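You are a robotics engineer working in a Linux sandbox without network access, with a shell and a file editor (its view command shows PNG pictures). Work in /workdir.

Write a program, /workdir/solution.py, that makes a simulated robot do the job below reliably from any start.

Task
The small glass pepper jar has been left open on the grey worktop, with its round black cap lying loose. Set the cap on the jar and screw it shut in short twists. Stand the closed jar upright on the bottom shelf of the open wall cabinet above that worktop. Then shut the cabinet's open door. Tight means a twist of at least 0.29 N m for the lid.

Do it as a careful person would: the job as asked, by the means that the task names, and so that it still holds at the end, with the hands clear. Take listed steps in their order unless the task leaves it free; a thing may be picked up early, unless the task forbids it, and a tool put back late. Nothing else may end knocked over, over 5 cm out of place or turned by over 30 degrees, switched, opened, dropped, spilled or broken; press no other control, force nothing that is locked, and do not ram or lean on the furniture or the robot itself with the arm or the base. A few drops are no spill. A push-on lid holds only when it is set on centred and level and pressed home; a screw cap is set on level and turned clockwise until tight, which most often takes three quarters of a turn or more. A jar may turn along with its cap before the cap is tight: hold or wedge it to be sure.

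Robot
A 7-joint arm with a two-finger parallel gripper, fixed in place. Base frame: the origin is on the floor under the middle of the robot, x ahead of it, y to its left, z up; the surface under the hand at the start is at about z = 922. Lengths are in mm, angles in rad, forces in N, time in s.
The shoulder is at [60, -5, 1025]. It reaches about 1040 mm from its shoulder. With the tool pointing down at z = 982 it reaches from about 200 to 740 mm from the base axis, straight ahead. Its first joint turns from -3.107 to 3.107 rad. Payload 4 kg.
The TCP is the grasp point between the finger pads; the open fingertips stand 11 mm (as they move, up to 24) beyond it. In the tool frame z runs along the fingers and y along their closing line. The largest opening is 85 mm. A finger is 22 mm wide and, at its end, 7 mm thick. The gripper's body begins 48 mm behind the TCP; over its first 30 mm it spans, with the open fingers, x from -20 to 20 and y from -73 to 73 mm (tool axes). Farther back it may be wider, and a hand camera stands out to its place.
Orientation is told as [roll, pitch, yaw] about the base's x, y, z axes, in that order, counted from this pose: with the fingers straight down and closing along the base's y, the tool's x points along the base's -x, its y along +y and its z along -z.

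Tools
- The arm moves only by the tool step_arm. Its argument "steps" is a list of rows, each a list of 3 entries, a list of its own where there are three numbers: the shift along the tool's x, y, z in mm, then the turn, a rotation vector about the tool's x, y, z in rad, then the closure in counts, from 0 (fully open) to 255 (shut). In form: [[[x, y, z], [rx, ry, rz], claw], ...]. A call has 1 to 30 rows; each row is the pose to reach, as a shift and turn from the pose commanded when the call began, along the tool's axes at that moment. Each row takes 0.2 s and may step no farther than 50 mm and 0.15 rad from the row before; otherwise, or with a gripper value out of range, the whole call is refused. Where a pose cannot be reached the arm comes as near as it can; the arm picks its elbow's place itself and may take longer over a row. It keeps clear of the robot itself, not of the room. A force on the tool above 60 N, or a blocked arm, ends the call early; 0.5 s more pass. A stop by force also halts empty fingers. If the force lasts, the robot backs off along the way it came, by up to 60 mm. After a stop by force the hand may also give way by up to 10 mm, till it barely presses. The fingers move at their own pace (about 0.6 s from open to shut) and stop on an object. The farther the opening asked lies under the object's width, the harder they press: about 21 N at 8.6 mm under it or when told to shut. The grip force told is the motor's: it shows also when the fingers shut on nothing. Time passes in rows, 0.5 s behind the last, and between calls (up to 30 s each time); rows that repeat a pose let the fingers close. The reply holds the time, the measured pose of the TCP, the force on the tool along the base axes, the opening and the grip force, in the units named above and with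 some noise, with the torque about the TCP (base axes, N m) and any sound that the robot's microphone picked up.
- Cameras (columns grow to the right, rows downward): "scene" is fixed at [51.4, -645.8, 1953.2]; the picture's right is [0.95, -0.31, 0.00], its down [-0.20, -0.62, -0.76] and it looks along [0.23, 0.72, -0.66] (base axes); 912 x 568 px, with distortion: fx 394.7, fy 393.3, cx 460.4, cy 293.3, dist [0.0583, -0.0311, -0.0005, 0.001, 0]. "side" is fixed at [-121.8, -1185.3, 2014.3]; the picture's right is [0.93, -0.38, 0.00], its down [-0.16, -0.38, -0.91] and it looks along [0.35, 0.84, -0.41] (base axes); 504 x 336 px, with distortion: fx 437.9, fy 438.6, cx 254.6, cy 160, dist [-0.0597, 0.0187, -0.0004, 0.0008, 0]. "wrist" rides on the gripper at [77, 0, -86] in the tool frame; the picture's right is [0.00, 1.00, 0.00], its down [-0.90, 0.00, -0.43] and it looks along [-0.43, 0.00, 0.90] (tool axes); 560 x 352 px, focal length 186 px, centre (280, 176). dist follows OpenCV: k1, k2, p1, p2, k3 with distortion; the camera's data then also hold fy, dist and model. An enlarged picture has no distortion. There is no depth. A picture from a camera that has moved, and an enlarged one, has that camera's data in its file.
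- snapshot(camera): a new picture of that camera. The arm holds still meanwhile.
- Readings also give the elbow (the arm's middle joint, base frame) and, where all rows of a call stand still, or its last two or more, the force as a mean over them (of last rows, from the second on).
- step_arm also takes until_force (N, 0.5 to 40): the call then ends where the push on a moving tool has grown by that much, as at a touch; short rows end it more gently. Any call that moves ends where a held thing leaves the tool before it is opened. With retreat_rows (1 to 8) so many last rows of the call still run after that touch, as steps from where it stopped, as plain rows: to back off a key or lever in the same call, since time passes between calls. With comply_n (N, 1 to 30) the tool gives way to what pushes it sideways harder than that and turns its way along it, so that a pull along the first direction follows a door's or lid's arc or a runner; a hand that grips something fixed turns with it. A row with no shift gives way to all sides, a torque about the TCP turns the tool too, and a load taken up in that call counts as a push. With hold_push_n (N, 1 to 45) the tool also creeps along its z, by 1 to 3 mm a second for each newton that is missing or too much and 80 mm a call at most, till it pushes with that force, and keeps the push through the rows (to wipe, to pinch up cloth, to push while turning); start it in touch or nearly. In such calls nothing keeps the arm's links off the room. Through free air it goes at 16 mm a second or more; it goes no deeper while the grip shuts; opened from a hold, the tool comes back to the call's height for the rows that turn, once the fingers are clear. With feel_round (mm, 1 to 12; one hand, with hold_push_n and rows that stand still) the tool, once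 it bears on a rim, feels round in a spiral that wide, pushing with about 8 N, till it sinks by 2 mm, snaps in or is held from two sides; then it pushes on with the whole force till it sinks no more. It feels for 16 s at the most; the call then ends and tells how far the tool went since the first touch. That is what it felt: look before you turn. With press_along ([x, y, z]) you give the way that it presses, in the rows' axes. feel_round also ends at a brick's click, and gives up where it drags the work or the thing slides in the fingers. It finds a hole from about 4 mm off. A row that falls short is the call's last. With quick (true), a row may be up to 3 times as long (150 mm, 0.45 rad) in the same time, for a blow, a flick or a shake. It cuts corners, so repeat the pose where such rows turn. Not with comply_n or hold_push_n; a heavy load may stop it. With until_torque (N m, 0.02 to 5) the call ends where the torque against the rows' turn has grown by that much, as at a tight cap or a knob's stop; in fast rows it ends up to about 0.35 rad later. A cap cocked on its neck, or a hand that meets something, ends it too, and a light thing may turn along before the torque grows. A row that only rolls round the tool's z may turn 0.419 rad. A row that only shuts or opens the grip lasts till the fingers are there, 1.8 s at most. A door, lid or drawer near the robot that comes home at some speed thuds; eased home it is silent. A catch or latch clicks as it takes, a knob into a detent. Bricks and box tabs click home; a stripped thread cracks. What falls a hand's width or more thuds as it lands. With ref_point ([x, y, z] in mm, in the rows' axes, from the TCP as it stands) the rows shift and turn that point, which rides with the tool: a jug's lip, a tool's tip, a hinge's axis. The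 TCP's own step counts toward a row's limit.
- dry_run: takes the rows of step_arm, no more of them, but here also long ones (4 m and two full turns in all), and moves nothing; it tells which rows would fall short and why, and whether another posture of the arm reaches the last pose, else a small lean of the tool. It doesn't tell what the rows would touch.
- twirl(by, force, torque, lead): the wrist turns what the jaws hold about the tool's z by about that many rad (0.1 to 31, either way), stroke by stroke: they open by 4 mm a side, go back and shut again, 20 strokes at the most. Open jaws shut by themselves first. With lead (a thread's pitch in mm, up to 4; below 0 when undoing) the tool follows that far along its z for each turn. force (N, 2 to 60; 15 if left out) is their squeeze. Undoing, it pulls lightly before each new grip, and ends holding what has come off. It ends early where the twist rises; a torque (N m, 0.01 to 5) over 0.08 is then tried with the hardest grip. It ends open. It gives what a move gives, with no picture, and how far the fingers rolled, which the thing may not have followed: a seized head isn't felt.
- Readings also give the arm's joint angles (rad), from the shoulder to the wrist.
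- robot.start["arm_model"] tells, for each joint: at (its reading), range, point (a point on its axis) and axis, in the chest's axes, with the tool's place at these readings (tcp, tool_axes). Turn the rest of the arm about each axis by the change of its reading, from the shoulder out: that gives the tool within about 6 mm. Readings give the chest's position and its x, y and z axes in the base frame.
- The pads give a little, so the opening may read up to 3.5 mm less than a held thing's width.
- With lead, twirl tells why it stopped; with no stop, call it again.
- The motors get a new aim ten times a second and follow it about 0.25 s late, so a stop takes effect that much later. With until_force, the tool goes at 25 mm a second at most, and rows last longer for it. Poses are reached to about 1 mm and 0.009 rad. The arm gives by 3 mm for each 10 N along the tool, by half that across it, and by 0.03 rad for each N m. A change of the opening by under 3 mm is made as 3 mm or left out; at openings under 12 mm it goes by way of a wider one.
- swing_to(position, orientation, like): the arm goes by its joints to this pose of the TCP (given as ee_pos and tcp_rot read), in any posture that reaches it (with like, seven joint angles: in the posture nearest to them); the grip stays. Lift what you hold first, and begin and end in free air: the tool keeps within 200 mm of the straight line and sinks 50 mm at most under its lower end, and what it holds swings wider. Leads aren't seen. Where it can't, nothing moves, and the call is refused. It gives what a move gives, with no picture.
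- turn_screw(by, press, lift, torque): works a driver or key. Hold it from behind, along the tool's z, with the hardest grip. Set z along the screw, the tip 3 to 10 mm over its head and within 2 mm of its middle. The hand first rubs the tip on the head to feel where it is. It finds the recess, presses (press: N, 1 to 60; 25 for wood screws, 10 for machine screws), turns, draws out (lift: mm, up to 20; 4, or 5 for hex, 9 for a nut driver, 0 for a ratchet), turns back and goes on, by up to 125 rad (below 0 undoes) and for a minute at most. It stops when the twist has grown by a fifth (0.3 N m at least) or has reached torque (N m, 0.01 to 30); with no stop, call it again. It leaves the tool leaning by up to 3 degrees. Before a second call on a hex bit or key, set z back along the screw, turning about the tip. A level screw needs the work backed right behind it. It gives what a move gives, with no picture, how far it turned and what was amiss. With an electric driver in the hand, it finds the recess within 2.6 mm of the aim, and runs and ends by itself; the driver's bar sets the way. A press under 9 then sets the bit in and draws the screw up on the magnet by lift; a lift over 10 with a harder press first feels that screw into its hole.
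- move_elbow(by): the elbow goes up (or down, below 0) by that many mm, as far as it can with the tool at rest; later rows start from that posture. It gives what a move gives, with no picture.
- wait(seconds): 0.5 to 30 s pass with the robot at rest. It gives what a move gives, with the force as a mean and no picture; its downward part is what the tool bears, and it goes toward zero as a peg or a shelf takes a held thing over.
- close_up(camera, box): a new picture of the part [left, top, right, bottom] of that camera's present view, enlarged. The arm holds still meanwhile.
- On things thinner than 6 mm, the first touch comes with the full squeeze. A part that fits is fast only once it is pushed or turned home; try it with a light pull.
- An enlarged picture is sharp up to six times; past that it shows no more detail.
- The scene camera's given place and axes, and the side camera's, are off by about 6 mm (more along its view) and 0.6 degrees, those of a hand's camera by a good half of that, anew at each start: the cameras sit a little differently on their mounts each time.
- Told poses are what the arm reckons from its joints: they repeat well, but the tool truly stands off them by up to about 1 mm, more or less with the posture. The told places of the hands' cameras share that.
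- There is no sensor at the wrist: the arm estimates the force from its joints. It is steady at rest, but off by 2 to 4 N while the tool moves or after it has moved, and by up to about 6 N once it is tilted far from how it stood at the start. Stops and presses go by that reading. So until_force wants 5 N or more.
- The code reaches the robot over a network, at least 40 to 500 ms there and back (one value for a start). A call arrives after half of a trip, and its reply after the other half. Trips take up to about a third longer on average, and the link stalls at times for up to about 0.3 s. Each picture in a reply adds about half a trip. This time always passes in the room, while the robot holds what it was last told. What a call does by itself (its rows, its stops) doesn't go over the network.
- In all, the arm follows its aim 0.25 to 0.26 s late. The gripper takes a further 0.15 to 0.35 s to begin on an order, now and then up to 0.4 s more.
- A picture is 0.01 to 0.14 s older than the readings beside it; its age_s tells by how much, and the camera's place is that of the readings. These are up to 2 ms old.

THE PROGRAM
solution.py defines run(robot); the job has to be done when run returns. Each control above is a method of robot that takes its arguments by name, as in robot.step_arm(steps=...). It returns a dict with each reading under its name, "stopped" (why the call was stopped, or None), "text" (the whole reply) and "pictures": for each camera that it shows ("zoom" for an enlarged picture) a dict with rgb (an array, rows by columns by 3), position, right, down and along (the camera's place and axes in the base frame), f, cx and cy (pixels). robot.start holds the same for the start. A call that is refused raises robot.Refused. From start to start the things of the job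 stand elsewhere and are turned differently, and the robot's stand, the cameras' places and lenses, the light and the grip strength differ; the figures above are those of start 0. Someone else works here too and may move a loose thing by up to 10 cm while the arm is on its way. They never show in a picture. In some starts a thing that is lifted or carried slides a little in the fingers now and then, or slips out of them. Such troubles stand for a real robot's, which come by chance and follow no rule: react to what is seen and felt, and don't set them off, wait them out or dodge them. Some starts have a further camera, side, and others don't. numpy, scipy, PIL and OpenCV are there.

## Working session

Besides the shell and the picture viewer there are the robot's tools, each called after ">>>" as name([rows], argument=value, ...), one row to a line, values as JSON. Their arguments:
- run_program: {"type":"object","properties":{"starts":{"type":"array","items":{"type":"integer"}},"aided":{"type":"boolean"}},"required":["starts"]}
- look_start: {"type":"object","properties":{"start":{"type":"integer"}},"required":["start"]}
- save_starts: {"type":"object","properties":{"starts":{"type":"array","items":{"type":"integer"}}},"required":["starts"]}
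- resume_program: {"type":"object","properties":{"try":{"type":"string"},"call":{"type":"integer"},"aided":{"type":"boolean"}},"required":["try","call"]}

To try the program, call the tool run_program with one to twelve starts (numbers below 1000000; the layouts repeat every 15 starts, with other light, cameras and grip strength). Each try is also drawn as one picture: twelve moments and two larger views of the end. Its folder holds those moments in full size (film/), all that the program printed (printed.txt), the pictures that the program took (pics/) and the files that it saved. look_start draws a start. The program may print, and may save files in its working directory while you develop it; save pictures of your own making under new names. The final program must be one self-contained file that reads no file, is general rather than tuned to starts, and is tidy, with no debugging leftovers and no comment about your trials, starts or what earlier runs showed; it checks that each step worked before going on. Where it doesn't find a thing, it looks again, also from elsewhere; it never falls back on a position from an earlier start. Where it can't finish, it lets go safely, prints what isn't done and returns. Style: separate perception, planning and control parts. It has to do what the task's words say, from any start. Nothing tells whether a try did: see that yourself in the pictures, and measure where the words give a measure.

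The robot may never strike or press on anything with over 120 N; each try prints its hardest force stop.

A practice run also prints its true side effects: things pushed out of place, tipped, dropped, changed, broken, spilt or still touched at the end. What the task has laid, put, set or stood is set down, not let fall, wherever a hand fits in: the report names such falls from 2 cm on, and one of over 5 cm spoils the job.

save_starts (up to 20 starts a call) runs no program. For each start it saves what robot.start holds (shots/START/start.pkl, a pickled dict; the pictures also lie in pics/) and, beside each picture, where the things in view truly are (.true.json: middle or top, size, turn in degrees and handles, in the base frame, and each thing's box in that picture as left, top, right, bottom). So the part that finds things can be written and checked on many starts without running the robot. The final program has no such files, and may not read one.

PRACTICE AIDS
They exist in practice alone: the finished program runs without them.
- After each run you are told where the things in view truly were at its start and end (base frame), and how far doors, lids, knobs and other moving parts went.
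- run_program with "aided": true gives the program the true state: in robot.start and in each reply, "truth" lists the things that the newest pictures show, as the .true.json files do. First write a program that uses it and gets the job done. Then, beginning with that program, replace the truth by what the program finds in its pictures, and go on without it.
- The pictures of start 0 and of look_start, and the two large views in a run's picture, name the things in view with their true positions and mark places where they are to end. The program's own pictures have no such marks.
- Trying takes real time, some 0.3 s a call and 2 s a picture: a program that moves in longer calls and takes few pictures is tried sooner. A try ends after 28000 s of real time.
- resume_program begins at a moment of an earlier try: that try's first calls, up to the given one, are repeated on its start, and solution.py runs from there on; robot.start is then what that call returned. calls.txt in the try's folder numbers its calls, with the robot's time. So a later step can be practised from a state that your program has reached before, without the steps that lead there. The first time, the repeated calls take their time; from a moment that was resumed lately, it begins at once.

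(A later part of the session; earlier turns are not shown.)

```bash
cd /workdir && for f in dev/x*.py dev/e[5-9].py; do echo "== $f"; head -c 900 $f; done | head -220
```

```text
== dev/x1.py
def _run(robot):
    h=Hand(robot); h.claw=SHUT; az=bearing(h.pose.rot[:,0]); rim=1022
    def tr():
        robot.snapshot(camera='wrist'); j=robot.truth['spice jar']; l=robot.truth['lid']
        return j['centre'],j['tilt'],l['centre'],l['tilt']
    def cap_pose(place,ahead,z,tilt):
        rot=tool_rot(az,np.pi/2+tilt)
        return Pose(at_height(place,z)+ahead*heading(az)-24*rot[:,2],rot)
    j=np.array(tr()[0])
    import time
    for ex,ey in ((0,1.5),(1.5,-1.5),(-1.5,-2),(0,3),(3,0),(0,0)):
        p=j[:2]+(ex*heading(az)+ey*heading(az+np.pi/2))[:2]; t0=time.time()
        h.move(cap_pose(p,3.5,rim+7,0.2))
        path=[(3.5,3,.2),(3.5,0.7,.2),(3.5,0.7,.2),(2,.7,.2),(0,.7,.2),(-2,.7,.2),(-3.5,.5,.2),(-3.5,0,.2),(-3.5,-1,.2),(-3.5,-2,.2),(-3.5,-2.5,.17),(-3.5,-3,.13),(-3.5,-3.5,.09),(-3,-4,.05),(-2.5,-4.5,.02),(-1.5,-5,0),(0,-6,0)]
        t=h.through([cap_pose(p,a,rim+d,k) for == dev/x2.py
def _run(robot):
    job=Job(robot); h=job.hand
    def tr():
        robot.snapshot(camera='wrist'); j=robot.truth['spice jar']; return np.array(j['centre'][:2]),j['yaw'],j['tilt']
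    j=np.array(robot.truth['spice jar']['centre'][:2]); az=job.radial(j)
    job.begin([[top_down(j,1090,az+0.5)]])
    def tw(push,sign,n=10):
        T=[]
        for _ in range(n):
            deeper=np.clip((push-h.force[2])*0.3,-2,3) if push else 0
            up=h.pose.rot.T@np.cross(h.pose.rot[:,2],-UP)
            h.step([([0,0,deeper],0.5*up+[0,0,0.1*sign])]); T.append([h.reading['moment'][2],*h.force])
        return np.array(T)
    h.settle(top_down(j,982,az+0.5))
    for sign in (1,-1):
        T=tw(0,sign); print('idle',sign,T[:,0],T[2:].mean(0))
    h.feel(-14*UP); h.step([(np.zeros(3),np.zeros(3))]*6,hold_push_n=44); h.step([([0,0,4],np.zeros(3))])
    for sign in (1,-1,1,-1):
        T=tw(55,s== dev/x3.py
def _run(robot):
    h=Hand(robot); az=bearing(h.pose.rot[:,0]); Z=np.zeros(3)
    def tr():
        robot.snapshot(camera='wrist'); j=robot.truth['spice jar']; l=robot.truth['lid']; return np.array(j['centre'][:2]),j['yaw'],(l['yaw']-j['yaw']+180)%360-180,j['tilt']
    j=tr()[0]; print(tr())
    def tw(T,n=25,d=0.02):
        a0=bearing(h.pose.rot[:,0]); m0=h.reading['moment'][2]
        st=h.step([(Z,[0,0,d*k]) for k in range(1,n+1)],until_torque=T)
        return st,round(a0-bearing(h.pose.rot[:,0]),3),m0,h.reading['moment'][2],h.force,(h.reading['stopped'] or '')[:100]
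    for T in (0.03,0.06,0.1,0.15):
        h.settle(top_down(j,988,az)); print('air',T,tw(T))
    for T in (0.1,0.15,0.2,0.25,0.29,0.33,0.38,0.45):
        h.settle(top_down(j,984,az)); h.feel(-14*UP); h.step([(Z,Z)]*5,hold_push_n=42)
        for _ in range(3):
            up=h.pose.rot.T@np.cross(h.pose.rot[:,2],-UP)
== dev/x4.py
def _run(robot):
    h=Hand(robot); az=bearing(h.pose.rot[:,0]); Z=np.zeros(3)
    def tr():
        robot.snapshot(camera='wrist'); j=robot.truth['spice jar']; l=robot.truth['lid']; return np.array(j['centre'][:2]),j['yaw'],(l['yaw']-j['yaw']+180)%360-180,j['tilt']
    j=tr()[0]; print(tr())
    for push in (15,24,32):
        h.claw=WIDE_OF_CAP
        h.move(top_down(j,1031,az)); h.settle(top_down(j,1031,az)); h.grip(SHUT)
        z0=h.pose.pos[2]; P=h.pose
        for i in range(9):
            up=h.pose.rot.T@np.cross(h.pose.rot[:,2],-UP)
            side=h.pose.rot.T@at_height(h.force,0)*0.1
            h.step([(side+[0,0,np.clip((push-h.force[2])*0.3,-2,3.5)],0.6*up+[0,0,0.08*(i>2)])])
            if i in(2,5,8): print(' ',push,i,h.force,h.reading['moment'],h.pose.pos-P.pos,h.width,h.reading['grip_force'])
        m=h.reading['moment'][2]; t=tr(); h.grip(WIDE_OF_CAP); print(push,t== dev/x5.py
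def _run(robot):
    job=Job(robot); h=job.hand; Z=np.zeros(3)
    def tr(n):
        robot.snapshot(camera='wrist'); j=robot.truth[n]; return np.array(j['centre'][:2]),j['yaw'],j['tilt']
    j=np.array(robot.truth['spice jar']['centre'][:2]); c=np.array(robot.truth['lid']['centre'][:2])
    def drag(name,push,ydir):
        for sgn in (1,-1,-1,1):
            T=[]
            for i in range(4):
                d=3*sgn*ydir-UP*np.clip((push-h.force[2])*0.25,-2,3)
                h.step([(h.aim.rot.T@d,Z)]); T.append([h.force@ydir,h.force[2]])
            print(name,sgn,np.array(T).T.round(1).tolist(),tr(name))
    if robot.start['joint angles'][0]>-9 and j[1]<-150:
        az=job.radial(c); job.begin([[top_down(c,1060,az)]]); h.claw=WIDE_OF_CAP
        h.settle(top_down(c,946,az)); h.grip(SHUT); h.step([(Z,Z)]*5,hold_push_n=25)
        drag('lid',25,h.pose.rot[:,1])
        for sgn in (1== dev/x6.py
def _run(robot):
    h=Hand(robot); az=bearing(h.pose.rot[:,0]); Z=np.zeros(3)
    def tr():
        robot.snapshot(camera='wrist'); j=robot.truth['spice jar']; l=robot.truth['lid']; return np.array(j['centre'][:2]),j['yaw'],(l['yaw']-j['yaw']+180)%360-180,j['tilt']
    def tw(push,d,n):
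        T=[]
        for i in range(n):
            up=h.pose.rot.T@np.cross(h.pose.rot[:,2],-UP)
            side=h.pose.rot.T@at_height(h.force,0)*0.06
            h.step([(side+[0,0,np.clip((push-h.force[2])*0.3,-3,3.5)],0.7*up+[0,0,d])]); T.append([h.reading['moment'][2],*h.force,100*np.linalg.norm(up)])
        return np.array(T)
    def series(tag,push,signs):
        for s in signs:
            T=tw(push,0.08*s,11); print(tag,push,s,T[:,0],'mean %.3f'%T[3:,0].mean(),T[3:,1:].mean(0),tr())
    j=tr()[0]
    h.settle(top_down(j,984,az)); h.feel(-14*UP); tw(56,0,7)
    series('palm',56,(1,)); tw(28,0== dev/x7.py
def _run(robot):
    job=Job(robot); job.planner.worktop_empty=False
    job.eyes.peek=lambda: robot.snapshot(camera='scene') if robot.n%2 or 1 else 0
    job.shut_door()
== dev/x8.py
def _run(robot):
    job=Job(robot); h=job.hand; kin=job.arm; P=job.planner
    qA=np.array([0.54,0.64,1.41,2.01,-1.91,-0.98,1.76]); R=np.array([0.8,0.92,1.29,1.81,-1.58,-1.3,1.79]); e=np.eye(7); qB=np.array([0.37,0.24,1.39,1.92,-1.48,-0.34,1.91])
    for q in ([1.25,-0.25,1.28,1.72,-0.18,1.02,2.42],[0.81,-0.01,1.33,1.82,-0.83,0.34,2.17],qB,qA): q=np.array(q); h.swing(q,kin.pose(q))
    def go(q,tag):
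        f=kin.forward(q[None]); info=(tag,q,'T',f[0][0].round(),'W',f[2][0,5].round(),'E',f[2][0,3].round(),np.round(P.clearance(q[None])).ravel())
        try: h.swing(q,kin.pose(q)); print(*info,'ok',np.abs(h.posture-q).max().round(2))
        except robot.Refused as x: print(*info,'REFUSED')
    go(qA-0.1*e[0],'A q1-'); go(qB,'B'); go(R-0.4*e[0],'R at .4')
    h.move(kin.pose(R-0.4*e[0])); print(h.posture)
    go(R-0.4*e[0],'R at .4'); go(R-0.4*e[0]-0.2*e[1],'R at .4 q2-'); go(R,'R'); go== dev/e5.py
def tr(robot,a=None,cam='wrist'):
    r=robot.snapshot(camera=cam)
    j=thing(r,'spice jar'); l=thing(r,'lid')
    if j and l: print('     TRUTH jar',j['centre'],j['yaw'],j['tilt'],'lid',l['centre'],l['yaw'],l['tilt'],'rel',(l['yaw']-j['yaw'])%360)
    else: print('     TRUTH',j,l)
    return j,l
def run(robot):
    a=A(robot); a.claw=90
    j,l=tr(robot)
    VERB[0]=0
    for i,push in enumerate((12,22)*4):
        c=l['centre']
        a.move([c[0],c[1],1028],down(3.3),claw=90)
        a.move([c[0],c[1],1028],down(3.3),claw=90)
        a.grip(255)
        a.step([[[0,0,0],[0,0,0],255]]*4+[[[0,0,0],[0,0,0.06*k],255] for k in range(1,4)],'tw%d'%push,hold_push_n=push)
        m1=a.last['moment'][2]; f1=a.last['ft_force'][2]
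        a.grip(90); m3=a.last['moment'][2]
        a.last=robot.wait(seconds=0.5); m4=a.last['moment'][2]; f4=a.last['ft_force'][2]
        print('CAL',push,round(f1-== dev/e6.py
def tr(robot,a=None,cam='wrist'):
    r=robot.snapshot(camera=cam)
    j=thing(r,'spice jar'); l=thing(r,'lid')
    if j and l: print('     TRUTH jar',j['centre'],j['yaw'],j['tilt'],'lid',l['centre'],l['yaw'],l['tilt'],'rel',(l['yaw']-j['yaw'])%360)
    else: print('     TRUTH',j,l)
    return j,l
def run(robot):
    a=A(robot); a.claw=0
    j,l=tr(robot); c=np.array(l['centre'])
    VERB[0]=0
    claw=218
    a.move([c[0],c[1],1062],down(4.2),claw=claw)
    M=[]
    for i in range(16):
        a.step([[[0,0,0],[0,0,0.06*k],claw] for k in range(1,3)]); M.append(a.last['moment'][2])
    print('FREE',M,np.mean(M))
    for push in (45,55):
        a.move([c[0],c[1],1062],down(4.2),claw=claw); a.move([c[0],c[1],1058],down(4.2))
        a.move([c[0],c[1],1040],v=3,until_force=6)
        a.step([[[0,0,0],[0,0,0],claw]]*8,'push',hold_push_n=45)
        M=[];F=[]
        dz=(push-45)*0.6
       == dev/e7.py
def tr(robot,a=None,cam='wrist'):
    r=robot.snapshot(camera=cam)
    j=thing(r,'spice jar'); l=thing(r,'lid')
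    if j and l: print('     TRUTH jar',j['centre'],j['yaw'],j['tilt'],'lid',l['centre'],l['yaw'],l['tilt'],'rel',(l['yaw']-j['yaw'])%360)
    else: print('     TRUTH',j,l)
    return j,l
def level(a,g):
    z=a.R[:,2]; rv=np.cross(z,[0,0,-1.])*g
    return a.R.T@rv
def run(robot):
    a=A(robot); a.claw=0
    j,l=tr(robot); c=np.array(l['centre'])
    VERB[0]=0
    claw=218; FR=[];LD=[]
    for blk in range(4):
        push=55
        a.move([c[0],c[1],1062],down(4.4),claw=claw)
        M=[]
        for i in range(20):
            a.step([[[0,0,0],[0,0,0.12],claw]]); M.append(a.last['moment'][2])
        print('FREE',M,np.mean(M)); FR+=M
        a.move([c[0],c[1],1062],down(3.2));a.move([c[0],c[1],1062],down(4.4),claw=claw); a.move([c[0],c[1],1058],down(4.4))
        a.move([c[== dev/e8.py
def tr(robot,a=None,cam='wrist'):
    r=robot.snapshot(camera=cam)
    j=thing(r,'spice jar'); l=thing(r,'lid')
    if j and l: print('     TRUTH jar',j['centre'],j['yaw'],j['tilt'],'lid',l['centre'],l['yaw'],l['tilt'],'rel',(l['yaw']-j['yaw'])%360)
    else: print('     TRUTH',j,l)
    return j,l
def level(a,g):
    z=a.R[:,2]; rv=np.cross(z,[0,0,-1.])*g
    return a.R.T@rv
def run(robot):
    a=A(robot); a.claw=0
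    j,l=tr(robot); c=np.array(l['centre'])
    claw=0; LD=[]
    for push in (45,55):
        a.move([c[0],c[1],1010],down(4.2),claw=claw); a.move([c[0],c[1],1000],down(4.2))
        a.move([c[0],c[1],950],v=3,until_force=6)
        tr(robot)
        a.step([[[0,0,0],[0,0,0],claw]]*6,'push',hold_push_n=40)
        M=[];F=[];RX=[]
        for i in range(3):
            dz=float(np.clip((push-a.last['ft_force'][2])*0.4,-2,4))
            a.step([[[0,0,dz],list(level(a,0.7)),claw== dev/e9.py
def swing(a,k,q,tag):
    p,R,_,_=k.fk(q); t0=a.last['clock']
    try:
        a.last=a.r.swing_to(position=list(map(float,p)),orientation=list(map(float,R2rpy(R))),like=list(map(float,q)))
    except a.r.Refused as e:
        print(tag,'REFUSED',e); return
    print(tag,'want',np.round(q,2),np.round(p,1),'dt',round(a.last['clock']-t0,2)); a.log('   ',True)
def run(robot):
    a=A(robot); k=Kin(robot.start); a.log('start')
    q=k.ik([0,0.1,0,1.6,0,1.4,0],np.array([400,-60,1150.]),down(np.pi))
    swing(a,k,q,'nominal')
    q2=q+np.array([-0.3,0.05,0.3,0,0.2,0,0.3]); swing(a,k,q2,'small')
    q3=k.ik(q2+np.array([-0.8,0.3,-0.5,0,0.2,0,0.3]),*k.fk(q2)[:2]); swing(a,k,q3,'null')
    swing(a,k,q,'back')
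    q4=np.array([-0.3,0.3,0,2.2,0,-0.9,0]); print(k.fk(q4)[0]); q4=k.ik(q4,np.array([640,-200,1100.]),k.fk(q4)[1]); swing(a,k,q4,'side')
    r=robot.dry_run(steps=[[[0,0,-300],[0,0,0],0]]); 
```

```bash
cd /workdir && for r in runs/00[5-9]* runs/010* runs/01[2-8]*; do echo "=== $r $(wc -l < $r/printed.txt)"; head -c 2300 $r/printed.txt | cut -c1-230; done | head -190
```

```text
=== runs/005_start0 49
     TRUTH jar [618.0, -55.0, 972.0] -46.0 0 lid [618.0, -55.0, 1017.0] -146.0 0 rel 260.0
move t 147.8 p [617.7, -54.6, 1061.8] r [0.002, 0.0, -2.877] F [-1.1, 0.1, 2.6] M [0.06, 0.04, 0.16] w 23.2 g 0.1 q [-0.202, 0.637, -0.234, 0.925, 0.141, 1.592, 0.281]  
move t 148.6 p [618.0, -55.7, 1057.9] r [0.002, 0.0, -2.885] F [-1.5, -0.5, 1.1] M [0.25, -0.14, 0.2] w 23.2 g 0.1 q [-0.204, 0.639, -0.232, 0.934, 0.14, 1.581, 0.274]  
move t 150.3 p [617.4, -54.8, 1049.6] r [0.002, 0.0, -2.885] F [-0.5, -0.1, 0.3] M [0.11, -0.01, 0.11] w 23.2 g 0.0 q [-0.204, 0.637, -0.23, 0.963, 0.138, 1.553, 0.272] STOP stopped in row 6: the force on the tool changed by as mu
push t 152.7 p [617.0, -54.8, 1049.0] r [0.003, 0.009, -2.885] F [-4.1, -0.4, 19.7] M [0.17, 0.09, 0.13] w 23.9 g 1.0 q [-0.208, 0.632, -0.23, 0.977, 0.136, 1.538, 0.272]  
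tw20 t 153.8 p [617.8, -54.4, 1049.2] r [-0.001, 0.01, -2.97] F [-4.2, -1.2, 19.7] M [0.26, 0.06, 0.22] w 23.9 g 1.7 q [-0.199, 0.63, -0.213, 0.977, 0.122, 1.536, 0.195]  
tw20 t 155.0 p [618.5, -53.6, 1049.3] r [0.002, 0.014, -3.058] F [-1.9, -0.7, 20.5] M [0.26, -0.08, 0.09] w 23.9 g 0.7 q [-0.188, 0.627, -0.192, 0.981, 0.112, 1.529, 0.113]  
     TRUTH jar [619.0, -53.0, 972.0] -56.0 0 lid [619.0, -53.0, 1017.0] -156.0 0 rel 260.0
tw20 t 156.4 p [618.8, -53.9, 1049.3] r [0.002, 0.014, 3.136] F [-2.7, -0.6, 21.7] M [0.22, -0.08, 0.19] w 23.9 g 1.6 q [-0.178, 0.625, -0.171, 0.981, 0.101, 1.529, 0.031]  
tw20 t 157.6 p [619.0, -54.5, 1049.3] r [-0.001, 0.012, 3.044] F [-0.7, -1.7, 20.2] M [0.52, 0.27, 0.17] w 23.9 g 1.6 q [-0.171, 0.627, -0.152, 0.977, 0.087, 1.531, -0.051]  
tw20 t 158.8 p [619.2, -54.9, 1049.3] r [-0.005, 0.012, 2.953] F [-2.0, -0.1, 20.2] M [0.15, -0.05, 0.28] w 23.9 g 1.4 q [-0.162, 0.627, -0.131, 0.976, 0.073, 1.532, -0.134]  
     TRUTH jar [620.0, -54.0, 972.0] -71.0 0 lid [620.0, -54.0, 1017.0] -171.0 0 rel 260.0
wait t 160.1 p [619.2, -54.9, 1049.3] r [-0.003, 0.012, 2.951] F [-2.1, 0.0, 20.2] M [0.14, -0.06, 0.26] w 23.9 g 0.9 q [-0.162, 0.625, -0.129, 0.976, 0.073, 1.532, -0.134]  
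up t 161.7 p [617.9, -54.9, 1052.2] r [-0.002, -0.002, 2.95] F [0.6, 0.7, 0.6] M [0.0, 0.24, 0.04] w 23.2 g 0.1 q [-0.161, 0.632, -0.127, 0.953,
=== runs/006_start0 89
grip t 17.3 p [614.8, -54.0, 1032.9] r [0.0, 0.0, 1.208] F [-1.3, -0.8, 3.0] M [0.1, -0.03, 0.07] w 54.7 g 0.1 q [-0.155, 0.623, -0.115, 1.031, 0.066, 1.491, -1.878]  
move t 21.5 p [614.5, -54.4, 1031.1] r [0.005, 0.003, -2.988] F [-1.9, -1.7, 1.3] M [0.36, -0.06, 0.12] w 54.7 g 0.1 q [-0.354, 0.677, -0.559, 1.028, 0.344, 1.515, 0.037]  
twirl t 44.4 p [615.0, -53.7, 1030.4] r [-0.003, 0.005, 0.434] F [-1.3, 0.3, 1.4] M [0.06, -0.03, 0.1] w 58.0 g 0.1 q [0.099, 0.634, 0.405, 1.045, -0.229, 1.506, -2.457]  
   TEXT clock: 44.4 | ee_pos: [615.0, -53.7, 1030.4] | tcp_rot: [-0.003, 0.005, 0.434] | ft_force: [-1.3, 0.3, 1.4] | mean force: [-1.38, 0.07, 1.58] | moment: [0.06, -0.03, 0.1] | gripper_width: 58.0 | grip_force: 0.1 | joint ang
     TRUTH jar [615.0, -54.0, 972.0] -130.0 0 lid [615.0, -54.0, 1019.0] 10.0 0 rel 140.0
twirl t 77.7 p [613.9, -51.5, 1030.9] r [0.0, 0.007, 0.716] F [-0.6, -1.1, 0.6] M [0.24, 0.12, 0.1] w 58.9 g 0.0 q [0.133, 0.639, 0.471, 1.049, -0.269, 1.513, -2.154]  
   TEXT clock: 77.7 | ee_pos: [613.9, -51.5, 1030.9] | tcp_rot: [0.0, 0.007, 0.716] | ft_force: [-0.6, -1.1, 0.6] | mean force: [-0.58, -1.21, 0.83] | moment: [0.24, 0.12, 0.1] | gripper_width: 58.9 | grip_force: 0.0 | joint angle
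     TRUTH jar [603.0, -44.0, 973.0] -102.0 5 lid [606.0, -47.0, 1020.0] 37.0 5 rel 139.0
move t 82.9 p [606.4, -47.3, 1027.7] r [0.0, -0.002, -2.978] F [-1.0, 0.1, 1.3] M [0.18, -0.16, 0.06] w 54.7 g 0.1 q [-0.138, 0.6, -0.098, 1.084, 0.056, 1.459, 0.215]  
move t 83.7 p [606.2, -47.7, 1027.7] r [-0.007, 0.002, -2.988] F [-1.4, -1.6, 1.1] M [0.32, -0.15, 0.09] w 54.7 g 0.0 q [-0.143, 0.6, -0.098, 1.087, 0.049, 1.457, 0.209]  
grip t 85.6 p [605.7, -47.4, 1028.7] r [-0.003, 0.007, -2.988] F [-1.8, 0.9, 3.0] M [-0.08, -0.16, 0.01] w 39.6 g 21.0 q [-0.141, 0.593, -0.098, 1.096, 0.051, 1.449, 0.208]  
tw12 t
=== runs/007_start0 44
     TRUTH jar [618.0, -55.0, 972.0] -46.0 0 lid [618.0, -55.0, 1017.0] -146.0 0 rel 260.0
CAL 12 10.9 0.15 0.08 0.1 [618.5, -56.0, 1028.2]
CAL 22 20.2 -0.05 -0.17 -0.15 [619.2, -55.2, 1027.9]
     TRUTH jar [620.0, -55.0, 972.0] -66.0 0 lid [620.0, -55.0, 1017.0] -166.0 0 rel 260.0
CAL 12 9.8 0.03 0.0 -0.02 [619.7, -55.5, 1028.2]
CAL 22 20.8 0.18 0.15 0.14 [622.2, -55.3, 1027.7]
     TRUTH jar [620.0, -67.0, 973.0] -86.0 5 lid [619.0, -63.0, 1018.0] 174.0 5 rel 260.0
CAL 12 11.2 0.11 0.07 0.08 [619.5, -61.9, 1029.1]
CAL 22 23.0 0.18 0.09 0.08 [619.5, -65.5, 1026.9]
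     TRUTH jar [618.0, -68.0, 972.0] -105.0 0 lid [618.0, -68.0, 1017.0] 155.0 0 rel 260.0
CAL 12 11.5 0.1 -0.03 -0.04 [618.6, -69.6, 1027.6]
CAL 22 21.2 0.04 -0.08 -0.07 [619.4, -67.8, 1028.7]
     TRUTH jar [619.0, -68.0, 972.0] -125.0 0 lid [619.0, -68.0, 1017.0] 135.0 0 rel 260.0
move t 223.4 p [617.3, -67.9, 1065.4] r [-0.004, 0.004, 3.121] F [-0.8, 0.3, 1.7] M [-0.11, 0.04, 0.0] w 55.2 g 0.0 q [-0.182, 0.632, -0.127, 0.913, 0.073, 1.599, 0.059]  
move t 225.1 p [619.5, -67.4, 1062.0] r [-0.002, 0.004, -2.885] F [-1.6, -1.2, 1.0] M [0.17, -0.03, 0.08] w 0.0 g 17.1 q [-0.204, 0.642, -0.183, 0.911, 0.106, 1.593, 0.316]  
move t 225.9 p [619.1, -68.6, 1057.7] r [0.005, -0.002, -2.887] F [0.2, -0.2, 1.8] M [0.07, 0.22, 0.01] w 0.0 g 16.3 q [-0.201, 0.642, -0.18, 0.923, 0.113, 1.585, 0.314]  
move t 227.7 p [619.0, -68.6, 1049.8] r [0.007, 0.002, -2.887] F [-0.3, -0.9, 2.2] M [0.3, 0.01, 0.15] w 0.0 g 16.9 q [-0.202, 0.641, -0.18, 0.953, 0.112, 1.553, 0.311] STOP stopped in row 6: the force on the tool changed by as mu
push t 229.9 p [618.9, -68.3, 1049.0] r [0.014, 0.014, -2.888] F [-7.1, 0.1, 45.3] M [0.08, 0.47, 0.18] w 0.0 g 10.8 q [-0.202, 0.63, -0.178, 0.976, 0.113, 1.527, 0.309]  
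tw45 t 231.2 p [619.3, -68.4, 1049.1] r [0.012, 0.023, -2.988] F [-3.8, -0.9, 41.9] M [0.05, 0.36, 0.27] w 0.0 g 11.3 q [-0.194, 0.623, -0.155, 0.986, 0.098, 1.515, 0.218]  
tw45 t 232.4 p [619.5, -69.1, 1048.8] r [0.012, 0.024, -3.088] F [-6.1, -2.5, 45.7] M [0.12, 0.25, 0.28] w 0.0 g 10.8 q [-0.182, 0.621, -0.131, 0.986, 0.086, 1.515, 0.126]  
     TRUTH jar [620.0, -67.0, 972.0] -128.0 0 lid [620.0, -67.0, 1017.0] 130.0 0
=== runs/008_start0 38
     TRUTH jar [618.0, -55.0, 972.0] -46.0 0 lid [618.0, -55.0, 1017.0] -146.0 0 rel 260.0
FREE [-0.02, 0.14, 0.0, 0.17, 0.09, 0.18, -0.02, 0.08, -0.02, 0.07, 0.02, -0.09, 0.05, -0.04, -0.11, -0.03] 0.029375000000000002
     TRUTH jar [622.0, -55.0, 972.0] -69.0 0 lid [622.0, -55.0, 1017.0] -173.0 0 rel 256.0
    [621.0, -54.2, 1049.2] [0.023, 0.024, -2.555] [-1.4, 0.3, 45.9] 15.2
     TRUTH jar [622.0, -58.0, 972.0] -91.0 0 lid [622.0, -58.0, 1017.0] 164.0 0 rel 255.0
    [620.7, -57.2, 1048.4] [0.012, 0.031, -3.042] [-1.6, -2.2, 42.8] 17.9
     TRUTH jar [620.0, -58.0, 972.0] -117.0 0 lid [620.0, -58.0, 1017.0] 137.0 0 rel 254.0
    [618.9, -57.3, 1048.5] [-0.005, 0.031, 2.765] [-3.5, -1.8, 44.8] 17.9
     TRUTH jar [621.0, -55.0, 972.0] -143.0 0 lid [621.0, -55.0, 1017.0] 111.0 0 rel 254.0
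    [619.1, -55.5, 1049.1] [-0.026, 0.017, 2.281] [-5.0, 0.3, 45.9] 11.5
PUSH 45 [0.36, 0.41, 0.34, 0.3, 0.35, 0.22, 0.08, 0.25, 0.2, 0.3, 0.32, 0.29, 0.49, 0.33, 0.2, 0.14] 0.28625 [44.6, 45.7, 45.3, 45.9, 44.1, 41.8, 44.4, 42.8, 44.8, 46.4, 46.2, 44.8, 45.5, 44.5, 44.7, 45.9]
     TRUTH jar [621.0, -55.0, 972.0] -143.0 0 lid [621.0, -55.0, 1017.0] 111.0 0 rel 254.0
     TRUTH jar [627.0, -55.0, 972.0] -169.0 0 lid [627.0, -55.0, 1017.0] 85.0 0 rel 254.0
    [624.6, -52.5, 1048.3] [0.025, 0.028, -2.555] [-1.9, 0.9, 53.0] 16.1
     TRUTH jar [627.0, -60.0, 972.0] 166.0 0 lid [627.0, -60.0, 1017.0] 59.0 0 rel 253.0
    [625.8, -57.0, 1049.2] [0.016, 0.042, -3.039] [0.2, -1.6, 54.3] 9.7
     TRUTH jar [624.0, -62.0, 972.0] 140.0 0 lid [624.0, -62.0, 1017.0] 32.0 0 rel 252.0
    [623.6, -59.1, 1049.1] [-0.006, 0.035, 2.763] [-3.3, -3.6, 55.8] 8.7
     TRUTH jar [622.0, -58.0, 972.0] 113.0 0 lid [622.0, -58.0, 1017.0] 5.0 0 rel 252.0
    [622.5, -57.0, 1049.2] [-0.021, 0.021, 2.286] [-7.0, -1.1, 54.5] 8.1
PUSH 55 [0.14, 0.22, 0.18, 0.24, 0.37, 0.28, 0.18, 0.2, 0.34, 0.29, 0.38, 0.5, 0.41, 0.33, 0.38, 0.51] 0.309375 [53.0, 51.0, 53.4, 53.0, 53.1, 55.5, 54.4, 54.3, 54.8, 57.5, 54.9, 55.8, 56.3, 55.3, 56.3, 54.5]
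     TRUTH jar [622.0, -58.0, 972.0] 112.0 0 lid [622.0, -58.0, 1017.0] 4.0 0 rel 252.0
move t 230.2 p [622.3, -58.6, 1061.1] r [0.0, -0.004, 3.14] F [-2.2, -0.5, 1.1] M [0.36, -0.19, 0.02] w 75.2 g 0.1 q [-0.131, 0.644, -0.059, 0.899, 0.035, 1.602, 0.084]  
move t 231.
=== runs/009_start0 30
     TRUTH jar [618.0, -55.0, 972.0] -46.0 0 lid [618.0, -55.0, 1017.0] -146.0 0 rel 260.0
FREE [0.08, 0.1, -0.03, -0.03, 0.06, 0.02, 0.17, -0.01, 0.1, 0.13, 0.06, 0.09, 0.07, 0.07, -0.02, 0.06, -0.02, -0.03, -0.19, 0.07] 0.0375
    [620.5, -53.4, 1048.9] [0.002, 0.003, -2.478] [-3.0, 0.2, 54.4] 15.6
    [618.5, -54.8, 1014.5] [-0.007, -0.038, -3.086] [1.2, 1.2, 8.9] 88.1
    [618.4, -55.0, 1015.5] [-0.003, 0.0, 2.602] [0.0, -0.4, 14.7] 88.1
    [618.5, -55.1, 1012.1] [0.004, -0.003, 1.997] [-1.3, -0.6, 19.4] 88.1
PUSH 55 [0.29, 0.35, 0.4, 0.4, 0.57, 0.57, 0.27, 0.41, 0.28, 0.08, 0.29, 0.15, 0.13, 0.2, 0.29, 0.25, 0.17, 0.07, 0.32, 0.09] 0.279 32.474999999999994 [(1.1, -0.11), (1.1, 0.04), (1.1, -0.05), (1.1, -0.05)]
     TRUTH jar [618.0, -57.0, 978.0] -171.0 0 lid [618.0, -57.0, 1022.0] 81.0 0 rel 252.0
FREE [0.14, 0.02, 0.22, 0.09, 0.09, 0.09, -0.03, 0.01, 0.12, 0.16, 0.06, -0.01, -0.01, 0.31, 0.12, 0.04, 0.03, 0.05, 0.13, 0.08] 0.08550000000000002
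    [620.4, -56.2, 1017.0] [0.003, 0.003, -2.473] [-0.1, 0.4, 31.0] 38.9
    [620.7, -56.7, 1014.1] [0.0, 0.003, -3.068] [-1.1, 0.5, 32.9] 40.7
    [621.2, -56.7, 1013.9] [0.0, 0.004, 2.611] [-3.7, -0.4, 38.9] 41.2
    [621.8, -58.3, 1013.5] [0.0, 0.002, 2.011] [-1.4, -0.8, 45.1] 41.2
PUSH 55 [0.25, 0.28, 0.28, 0.3, 0.38, 0.17, 0.22, 0.24, 0.32, 0.44, 0.24, 0.28, 0.15, 0.4, 0.28, 0.22, 0.29, 0.42, 0.35, 0.18] 0.2845 34.400000000000006 [(1.1, -0.1), (1.1, -0.25), (1.1, -0.13), (1.1, -0.08)]
     TRUTH jar [618.0, -58.0, 991.0] -170.0 2 lid [619.0, -58.0, 1035.0] 82.0 2 rel 252.0
FREE [0.04, 0.08, 0.13, 0.17, 0.11, 0.11, 0.16, 0.08, 0.19, 0.31, 0.09, 0.14, 0.05, 0.05, 0.03, 0.13, 0.21, 0.19, 0.19, 0.0] 0.123
    [619.6, -58.4, 1013.9] [0.005, 0.005, -2.47] [-4.2, 0.2, 35.6] 40.7
    [621.8, -57.4, 1013.7] [0.002, 0.005, -3.07] [-4.7, 3.4, 40.7] 41.2
    [623.0, -58.3, 1013.5] [0.0, 0.007, 2.613] [-1.5, -0.5, 48.5] 41.2
    [621.8, -59.2, 989.9] [0.017, -0.016, 2.007] [1.4, 0.8, 22.4] 42.3
PUSH 55 [0.35, 0.01, 0.27, 0.31, 0.28, 0.26, 0.25, 0.11, 0.11, 0.17, 0.29, 0.16, 0.01, 0.33, 0.2, 0.31, 0.32, 0.24, 0.3, 0.13] 0.22049999999999997 40.995 [(1.1, -0.02), (1.1, -0.15), (1.1, 0.01), (1.1, 0.03)]
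     TRUTH jar [620.0, -59.0, 1008.0] -170.0 2 lid [621.0, -59.0, 1053.0] 82.0 2 rel 252.0
FREE [0.01, -0.02, 0.12, 0.06, 0
=== runs/010_start0 41
     TRUTH jar [618.0, -55.0, 972.0] -46.0 0 lid [618.0, -55.0, 1017.0] -146.0 0 rel 260.0
move t 148.1 p [617.6, -54.8, 1009.9] r [-0.002, 0.0, -2.076] F [-1.6, -0.4, 0.8] M [0.23, -0.19, 0.08] w 85.1 g 0.1 q [-0.293, 0.67, -0.405, 1.066, 0.248, 1.45, 1.005]  
move t 149.0 p [618.0, -55.4, 1000.4] r [-0.002, 0.0, -2.087] F [-0.4, -0.8, -1.0] M [0.24, 0.0, 0.07] w 85.1 g 0.1 q [-0.295, 0.675, -0.4, 1.089, 0.248, 1.422, 0.993]  
move t 151.6 p [618.2, -55.2, 977.4] r [-0.002, 0.0, -2.087] F [-1.5, -1.2, 3.0] M [0.31, 0.01, -0.04] w 85.1 g 0.0 q [-0.297, 0.688, -0.396, 1.14, 0.251, 1.36, 0.986] STOP stopped in row 10: the force on the tool changed by as mu
     TRUTH jar [618.0, -55.0, 972.0] -46.0 0 lid [618.0, -55.0, 1017.0] -146.0 0 rel 260.0
push t 153.6 p [619.1, -55.3, 976.9] r [0.022, 0.009, -2.087] F [-8.6, -1.5, 38.2] M [0.35, 0.09, 0.09] w 85.1 g 0.1 q [-0.3, 0.675, -0.394, 1.168, 0.255, 1.323, 0.983]  
 t 154.3 p [619.4, -55.1, 976.9] r [0.013, 0.005, -2.087] F [-10.8, -0.5, 42.8] M [0.19, -0.09, 0.11] w 85.1 g 0.1 q [-0.297, 0.684, -0.393, 1.15, 0.253, 1.34, 0.984]  
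 t 155.1 p [619.1, -55.2, 976.8] r [0.013, 0.005, -2.087] F [-10.9, -0.6, 45.0] M [0.23, -0.26, 0.11] w 85.1 g 0.0 q [-0.297, 0.684, -0.393, 1.152, 0.253, 1.34, 0.984]  
 t 155.9 p [619.4, -55.3, 976.8] r [0.003, 0.002, -2.088] F [-9.4, 0.0, 43.5] M [0.27, -0.11, 0.14] w 85.1 g 0.1 q [-0.295, 0.691, -0.393, 1.138, 0.253, 1.354, 0.986]  
    [623.0, -53.1, 976.8] [0.0, -0.004, -2.557] [-2.2, 1.5, 44.2] 85.1
     TRUTH jar [623.0, -52.0, 972.0] -69.0 0 lid [623.0, -52.0, 1017.0] -173.0 0 rel 256.0
    [623.5, -55.1, 976.7] [-0.002, -0.004, -3.037] [-1.5, -0.1, 43.4] 85.1
     TRUTH jar [624.0, -54.0, 972.0] -95.0 0 lid [624.0, -54.0, 1017.0] 160.0 0 rel 255.0
    [623.4, -56.3, 976.7] [-0.003, -0.004, 2.766] [-1.0, 0.5, 43.5] 85.1
     TRUTH jar [624.0, -56.0, 972.0] -122.0 0 lid [624.0, -56.0, 1017.0] 133.0 0 rel 255.0
    [624.3, -56.0, 976.6] [-0.002, 0.0, 2.286] [0.4, 0.1, 45.8] 85.1
     TRUTH jar [625.0, -55.0, 972.0] -149.0 0 lid [625.0, -55.0, 1017.0] 106.0 0 rel 255.0
PUSH 45 [0.03, 0.18, 0.32, 0.22, 0.2, 0.21, 0.18, 0.24, 0.18, 0.4, 0.36, 0.34, 0.39, 0.32, 0.37, 0.52] 0.27875000000000005 4
=== runs/012_start2 20
start t 0.0 p [370.7, -49.8, 1129.2] r [0.0, -0.001, 0.0] F [0.0, 0.0, 0.0] M [0.0, 0.0, 0.0] w 85.3 g 0.1 q [1.695, -0.499, 1.218, 1.618, 0.469, 1.693, 2.683]  
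nominal want [-0.11  0.07  0.08  1.45 -0.01  1.62  0.18] [ 400.  -60. 1150.] dt 8.2
    t 8.2 p [399.4, -59.9, 1149.9] r [0.0, 0.0, 3.142] F [-1.6, 1.8, 0.9] M [-0.41, -0.18, -0.07] w 85.3 g 0.1 q [-0.01, 0.07, 0.185, 1.454, -0.014, 1.62, 0.195]  
   TEXT clock: 8.2 | ee_pos: [399.4, -59.9, 1149.9] | tcp_rot: [0.0, 0.0, 3.142] | ft_force: [-1.6, 1.8, 0.9] | moment: [-0.41, -0.18, -0.07] | gripper_width: 85.3 | grip_force: 0.1 | joint angles: [-0.01, 0.07, 0.185, 1.454, -0.0
small want [-0.41  0.12  0.38  1.45  0.19  1.62  0.48] [ 273.7 -286.6 1143.4] dt 2.2
    t 10.4 p [272.8, -287.0, 1143.3] r [0.19, -0.145, 2.822] F [-0.1, 1.2, -0.8] M [-0.13, 0.13, -0.03] w 85.3 g 0.1 q [-0.351, 0.124, 0.452, 1.452, 0.183, 1.616, 0.501]  
   TEXT clock: 10.4 | ee_pos: [272.8, -287.0, 1143.3] | tcp_rot: [0.19, -0.145, 2.822] | ft_force: [-0.1, 1.2, -0.8] | moment: [-0.13, 0.13, -0.03] | gripper_width: 85.3 | grip_force: 0.1 | joint angles: [-0.351, 0.124, 0.452, 1.4
null want [-0.96  0.14 -0.27  1.43  0.27  1.64  0.39] [ 273.7 -286.6 1143.4] dt 2.9
    t 13.3 p [273.7, -286.8, 1143.3] r [0.194, -0.146, 2.822] F [0.9, 0.0, -0.6] M [0.01, 0.23, -0.17] w 85.3 g 0.1 q [-0.976, 0.138, -0.291, 1.433, 0.274, 1.641, 0.391]  
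   TEXT clock: 13.3 | ee_pos: [273.7, -286.8, 1143.3] | tcp_rot: [0.194, -0.146, 2.822] | ft_force: [0.9, 0.0, -0.6] | moment: [0.01, 0.23, -0.17] | gripper_width: 85.3 | grip_force: 0.1 | joint angles: [-0.976, 0.138, -0.291, 1.4
back want [-0.11  0.07  0.08  1.45 -0.01  1.62  0.18] [ 400.  -60. 1150.] dt 3.3
    t 16.6 p [400.1, -59.9, 1150.0] r [0.003, -0.005, 3.138] F [-1.9, -0.9, -0.6] M [0.17, -0.19, -0.03] w 85.3 g 0.1 q [-0.
=== runs/013_start3 15
 "solution.py", line 506, in swing
    self.reading = self.robot.swing_to(position=pose.pos.tolist(), orientation=angles.tolist(),
                   ~~~~~~~~~~~~~~~~~~~^^^^^^^^^^^^^^^^^^^^^^^^^^^^^^^^^^^^^^^^^^^^^^^^^^^^^^^^^
                                       like=posture.tolist())
                                       ^^^^^^^^^^^^^^^^^^^^^^
  File "solution.py", line 730, in call
    try: r=getattr(s._r,name)(**k)
           ~~~~~~~~~~~~~~~~~~^^^^^
           ~~~~~~~~~~~~^^
Refused: it found no way there; nothing moved

=== runs/014_start3 11
Traceback (most recent call last):
  File "solution.py", line 753, in run
    try: _run(Spy(robot))
         ~~~~^^^^^^^^^^^^
  File "solution.py", line 719, in run
    job.set_cap_on()
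    ~~~~~~~~~~~~~~^^
  File "solution.py", line 630, in set_cap_on
    raise Trouble("the cap does not sit on the neck")
<run_path>.Trouble: the cap does not sit on the neck

=== runs/015_start3 12
off (0, 0) touch True [ 489.  -353.2 1034.2] [ 0.3 -1.6  1.7] (array([ 489., -353.,  972.]), 0, array([ 489., -353., 1020.]), 0)
   up (array([ 489., -354.,  996.]), 1, array([ 489., -354., 1043.]), 1)
off (1, 0) touch True [ 489.7 -354.5 1034. ] [-0.4  0.   0.6] (array([ 490., -355.,  972.]), 0, array([ 490., -355., 1020.]), 1)
   up (array([ 490., -354.,  996.]), 0, array([ 490., -354., 1043.]), 0)
off (0, -1.5) touch True [ 490.5 -355.8 1034. ] [-0.3 -1.6  0.3] (array([ 490., -356.,  972.]), 0, array([ 490., -356., 1020.]), 0)
   up (array([ 490., -356.,  996.]), 0, array([ 490., -356., 1043.]), 0)
off (-2, 0) touch True [ 487.8 -355.4 1034.1] [-0.4 -1.9  0.5] (array([ 488., -356.,  972.]), 0, array([ 488., -356., 1020.]), 0)
   up (array([ 488., -355.,  996.]), 0, array([ 488., -356., 1043.]), 0)
off (0, 3) touch True [ 488.4 -351.3 1034.2] [-0.1 -0.3  0.5] (array([ 489., -351.,  972.]), 0, array([ 488., -351., 1020.]), 0)
   up (array([ 488., -352.,  996.]), 0, array([ 488., -352., 1043.]), 0)
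off (3, -2) touch True [ 490.6 -354.4 1034. ] [-0.7 -0.9  0.3] (array([ 491., -355.,  972.]), 0, array([ 491., -354., 1020.]), 0)
   up (array([ 491., -355.,  996.]), 0, array([ 491., -354., 1044.]), 0)
=== runs/016_start3 11
off (4, 0) touch True [ 493.3 -353.4 1045.8] [-0.3 -1.6  1.6] ([489.0, -353.0, 972.0], 0, [493.0, -354.0, 1031.0], 0)
   push [ 493.4 -353.2 1045.8] [-1.  -1.3  8.3] ([489.0, -353.0, 972.0], 0, [493.0, -354.0, 1031.0], 0)
off (0, 3) touch True [ 488.7 -350.6 1045.7] [-0.4 -0.2  1.7] ([489.0, -353.0, 972.0], 0, [489.0, -351.0, 1031.0], 0)
   push [ 489.  -350.7 1045.7] [-1.1 -0.2  7.4] ([489.0, -353.0, 972.0], 0, [489.0, -351.0, 1031.0], 0)
off (-2, 0) touch True [ 487.4 -352.9 1045.5] [-0.1 -1.   1.3] ([489.0, -353.0, 972.0], 0, [488.0, -353.0, 1031.0], 1)
   push [ 488.  -353.  1045.2] [-0.6 -1.2  7.9] ([489.0, -353.0, 972.0], 0, [488.0, -353.0, 1031.0], 1)
off (0, -1.5) touch True [ 488.2 -354.5 1045.4] [-0.6 -2.   0.9] ([489.0, -353.0, 972.0], 0, [488.0, -355.0, 1031.0], 0)
   push [ 488.3 -354.5 1045.4] [-1.2 -1.8  9. ] ([489.0, -353.0, 972.0], 0, [488.0, -355.0, 1031.0], 1)
off (1, 0) touch True [ 490.3 -353.5 1045.6] [ 0.5 -1.3  1.3] ([489.0, -353.0, 972.0], 0, [490.0, -354.0, 1031.0], 0)
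   push [ 490.3 -353.5 1045.6] [ 0.1 -0.9  7.8] ([489.0, -353.0, 972.0], 0, [490.0, -354.0, 1031.0], 0)
   round [ 490.8 -350.9 1045.6] [ 1.  -2.1  7.4] ([489.0, -353.0, 972.0], 0, [491.0, -351.0, 1031.0], 0) chest axes: [[1.0, 0.0, 0.0001], [0.0, 1.0, -0.0001], [-0.0001, 0.0001, 1.0]]
=== runs/017_start3 12
err 0 1.5 touch True 1020.7284627035226 [ 0.8 -1.   1.2]
    hook False 1021.700407997944 [ 1.9 -2.   7.9] ([488.0, -353.0, 972.0], 1, [489.0, -352.0, 1031.0], 1)
err 1.5 -1.5 touch False 1021.3154470849884 [-1.   0.   5.4]
    hook False 1021.800239999344 [ 1.8 -0.8 12.5] ([488.0, -353.0, 972.0], 0, [492.0, -354.0, 1031.0], 0)
err -1.5 1 touch False 1017.2519651256202 [-0.2 -1.2 -0.3]
```

```bash
cd /workdir && grep -n "tighten" runs/030_start106/log.txt | sed -n '1,22p' | cut -c1-170; cat dev/x3.py; cat dev/x6.py
```

```text
81:63 next_step/tighten_cap/palm_twist t 121.1 p [535.6, -284.9, 1106.5] F [-0.9, -1.1, 0.2] M [0.14, -0.15, -0.04] w 85.2 0.0 q [-0.53  0.62  0.04  0.8  -0.03  1.72  0.4
82:64 next_step/tighten_cap/palm_twist t 121.9 p [535.6, -285.3, 1107.1] F [1.3, -1.8, -0.2] M [0.16, 0.13, -0.07] w 85.2 0.0 q [-0.52  0.62  0.06  0.79 -0.03  1.73  0.36
83:65 next_step/tighten_cap/palm_twist t 122.8 p [535.4, -284.5, 1107.9] F [-0.5, -1.0, -0.5] M [0.09, -0.25, -0.07] w 85.2 0.0 q [-0.51  0.62  0.07  0.8  -0.04  1.73  0.
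84:66 next_step/tighten_cap/palm_twist t 123.6 p [535.9, -284.9, 1107.7] F [-0.2, -1.3, -2.8] M [0.2, -0.03, -0.06] w 85.2 0.0 q [-0.51  0.61  0.09  0.81 -0.05  1.72  0.2
85:67 next_step/tighten_cap/palm_twist t 124.4 p [535.6, -284.9, 1106.2] F [1.0, -1.9, -2.1] M [0.25, -0.04, 0.0] w 85.2 0.1 q [-0.5   0.62  0.1   0.79 -0.06  1.74  0.13]
86:68 next_step/tighten_cap/palm_twist t 125.2 p [535.4, -285.0, 1107.0] F [0.1, -0.7, -0.5] M [0.17, -0.05, -0.06] w 85.2 0.1 q [-0.49  0.61  0.12  0.81 -0.07  1.72  0.0
87:69 next_step/tighten_cap/palm_twist t 126.1 p [536.2, -284.9, 1106.2] F [-0.3, -1.6, -1.2] M [0.15, -0.07, -0.02] w 85.2 0.1 q [-0.49  0.62  0.13  0.79 -0.08  1.74 -0.
88:70 next_step/tighten_cap/palm_twist t 126.9 p [535.7, -284.5, 1106.9] F [1.3, -1.7, -1.0] M [0.25, 0.1, -0.11] w 85.2 0.0 q [-0.48  0.62  0.15  0.8  -0.09  1.73 -0.09]
89:71 next_step/tighten_cap/palm_twist t 127.7 p [535.9, -284.4, 1106.7] F [0.8, -2.3, -2.0] M [0.41, 0.08, -0.04] w 85.2 0.1 q [-0.47  0.62  0.17  0.8  -0.1   1.73 -0.16
90:72 next_step/tighten_cap/palm_twist t 128.6 p [535.7, -285.0, 1107.3] F [-0.2, -2.4, -0.9] M [0.42, -0.04, 0.05] w 85.2 0.0 q [-0.47  0.61  0.18  0.81 -0.1   1.73 -0.2
91:73 next_step/tighten_cap/palm_twist t 129.4 p [536.0, -284.8, 1106.6] F [1.2, -2.0, -1.0] M [0.29, 0.14, -0.02] w 85.2 0.1 q [-0.46  0.61  0.2   0.81 -0.12  1.72 -0.32
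92:74 next_step/tighten_cap/move t 132.0 p [535.8, -285.2, 1106.7] F [-1.2, -1.5, -0.6] M [0.11, -0.2, -0.05] w 85.2 0.1 q [-0.53  0.61  0.02  0.81 -0.02  1.72  0.51]  
97:77 tighten_cap/settle/move t 134.1 p [535.9, -284.6, 984.0] F [0.6, -2.6, -0.7] M [0.34, 0.14, 0.0] w 85.2 0.0 q [-0.53  0.63  0.02  1.17 -0.01  1.34  0.51]  
98:78 next_step/tighten_cap/feel t 135.8 p [536.0, -284.8, 977.7] F [-1.7, -1.1, 0.6] M [0.19, -0.23, -0.05] w 85.2 0.1 q [-0.53  0.64  0.02  1.18 -0.01  1.32  0.51]  sto
100:79 next_step/tighten_cap/palm_twist t 136.6 p [536.0, -284.9, 977.6] F [0.4, -1.3, 4.0] M [0.28, -0.01, -0.07] w 85.2 0.0 q [-0.53  0.63  0.02  1.19 -0.01  1.32  0.51
101:80 next_step/tighten_cap/palm_twist t 137.4 p [536.0, -284.9, 977.4] F [-1.8, 1.0, 9.7] M [0.04, -0.24, -0.05] w 85.2 0.1 q [-0.53  0.64  0.02  1.18 -0.01  1.32  0.51
102:81 next_step/tighten_cap/palm_twist t 138.2 p [536.2, -285.1, 977.3] F [-2.1, 0.6, 12.7] M [0.15, -0.16, -0.05] w 85.2 0.0 q [-0.53  0.63  0.02  1.19 -0.01  1.32  0.5
103:82 next_step/tighten_cap/palm_twist t 139.1 p [536.3, -285.1, 977.2] F [-2.1, 0.5, 18.2] M [0.16, 0.01, -0.05] w 85.2 0.1 q [-0.53  0.63  0.02  1.19 -0.01  1.31  0.51
104:83 next_step/tighten_cap/palm_twist t 139.9 p [536.5, -285.2, 977.2] F [-4.5, 1.9, 23.8] M [0.02, -0.26, -0.02] w 85.2 0.1 q [-0.53  0.64  0.02  1.18 -0.01  1.32  0.5
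105:84 next_step/tighten_cap/palm_twist t 141.0 p [536.7, -285.5, 976.9] F [-3.7, 2.5, 29.3] M [-0.04, -0.2, -0.06] w 85.2 0.1 q [-0.53  0.64  0.02  1.18 -0.01  1.32  0.5
106:85 next_step/tighten_cap/palm_twist t 141.8 p [536.7, -285.4, 976.8] F [-4.7, 3.1, 34.3] M [-0.11, -0.18, -0.06] w 85.2 0.0 q [-0.53  0.64  0.02  1.19 -0.01  1.32  0.
107:86 next_step/tighten_cap/palm_twist t 142.7 p [536.8, -285.5, 976.8] F [-5.9, 3.7, 36.6] M [-0.15, -0.24, -0.05] w 85.2 0.1 q [-0.53  0.64  0.02  1.19 -0.01  1.31  0.
def _run(robot):
    h=Hand(robot); az=bearing(h.pose.rot[:,0]); Z=np.zeros(3)
    def tr():
        robot.snapshot(camera='wrist'); j=robot.truth['spice jar']; l=robot.truth['lid']; return np.array(j['centre'][:2]),j['yaw'],(l['yaw']-j['yaw']+180)%360-180,j['tilt']
    j=tr()[0]; print(tr())
    def tw(T,n=25,d=0.02):
        a0=bearing(h.pose.rot[:,0]); m0=h.reading['moment'][2]
        st=h.step([(Z,[0,0,d*k]) for k in range(1,n+1)],until_torque=T)
        return st,round(a0-bearing(h.pose.rot[:,0]),3),m0,h.reading['moment'][2],h.force,(h.reading['stopped'] or '')[:100]
    for T in (0.03,0.06,0.1,0.15):
        h.settle(top_down(j,988,az)); print('air',T,tw(T))
    for T in (0.1,0.15,0.2,0.25,0.29,0.33,0.38,0.45):
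        h.settle(top_down(j,984,az)); h.feel(-14*UP); h.step([(Z,Z)]*5,hold_push_n=42)
        for _ in range(3):
            up=h.pose.rot.T@np.cross(h.pose.rot[:,2],-UP)
            h.step([([0,0,np.clip((54-h.force[2])*0.35,-2,4)],0.7*up)])
        f=h.force; r=tw(T)
        h.step([([0,0,-9.0*k],Z) for k in range(1,4)]); t=tr(); j=t[0]
        print('load',T,f,r,t)
def _run(robot):
    h=Hand(robot); az=bearing(h.pose.rot[:,0]); Z=np.zeros(3)
    def tr():
        robot.snapshot(camera='wrist'); j=robot.truth['spice jar']; l=robot.truth['lid']; return np.array(j['centre'][:2]),j['yaw'],(l['yaw']-j['yaw']+180)%360-180,j['tilt']
    def tw(push,d,n):
        T=[]
        for i in range(n):
            up=h.pose.rot.T@np.cross(h.pose.rot[:,2],-UP)
            side=h.pose.rot.T@at_height(h.force,0)*0.06
            h.step([(side+[0,0,np.clip((push-h.force[2])*0.3,-3,3.5)],0.7*up+[0,0,d])]); T.append([h.reading['moment'][2],*h.force,100*np.linalg.norm(up)])
        return np.array(T)
    def series(tag,push,signs):
        for s in signs:
            T=tw(push,0.08*s,11); print(tag,push,s,T[:,0],'mean %.3f'%T[3:,0].mean(),T[3:,1:].mean(0),tr())
    j=tr()[0]
    h.settle(top_down(j,984,az)); h.feel(-14*UP); tw(56,0,7)
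    series('palm',56,(1,)); tw(28,0,3); series('palm',28,(-1,1,-1))
    h.step([([0,0,-9.0*k],Z) for k in range(1,7)]); j=tr()[0]
    h.claw=WIDE_OF_CAP; h.settle(top_down(j,1031,az)); h.grip(SHUT); tw(28,0,4); series('finger',28,(1,-1,1,-1))
    h.step([([0,0,-8],Z)]); h.grip(OPEN); j=tr()[0]
    h.settle(top_down(j,984,az)); h.feel(-14*UP); tw(56,0,7); series('palm',56,(1,-1))
    h.step([([0,0,-9.0*k],Z) for k in range(1,9)])
```

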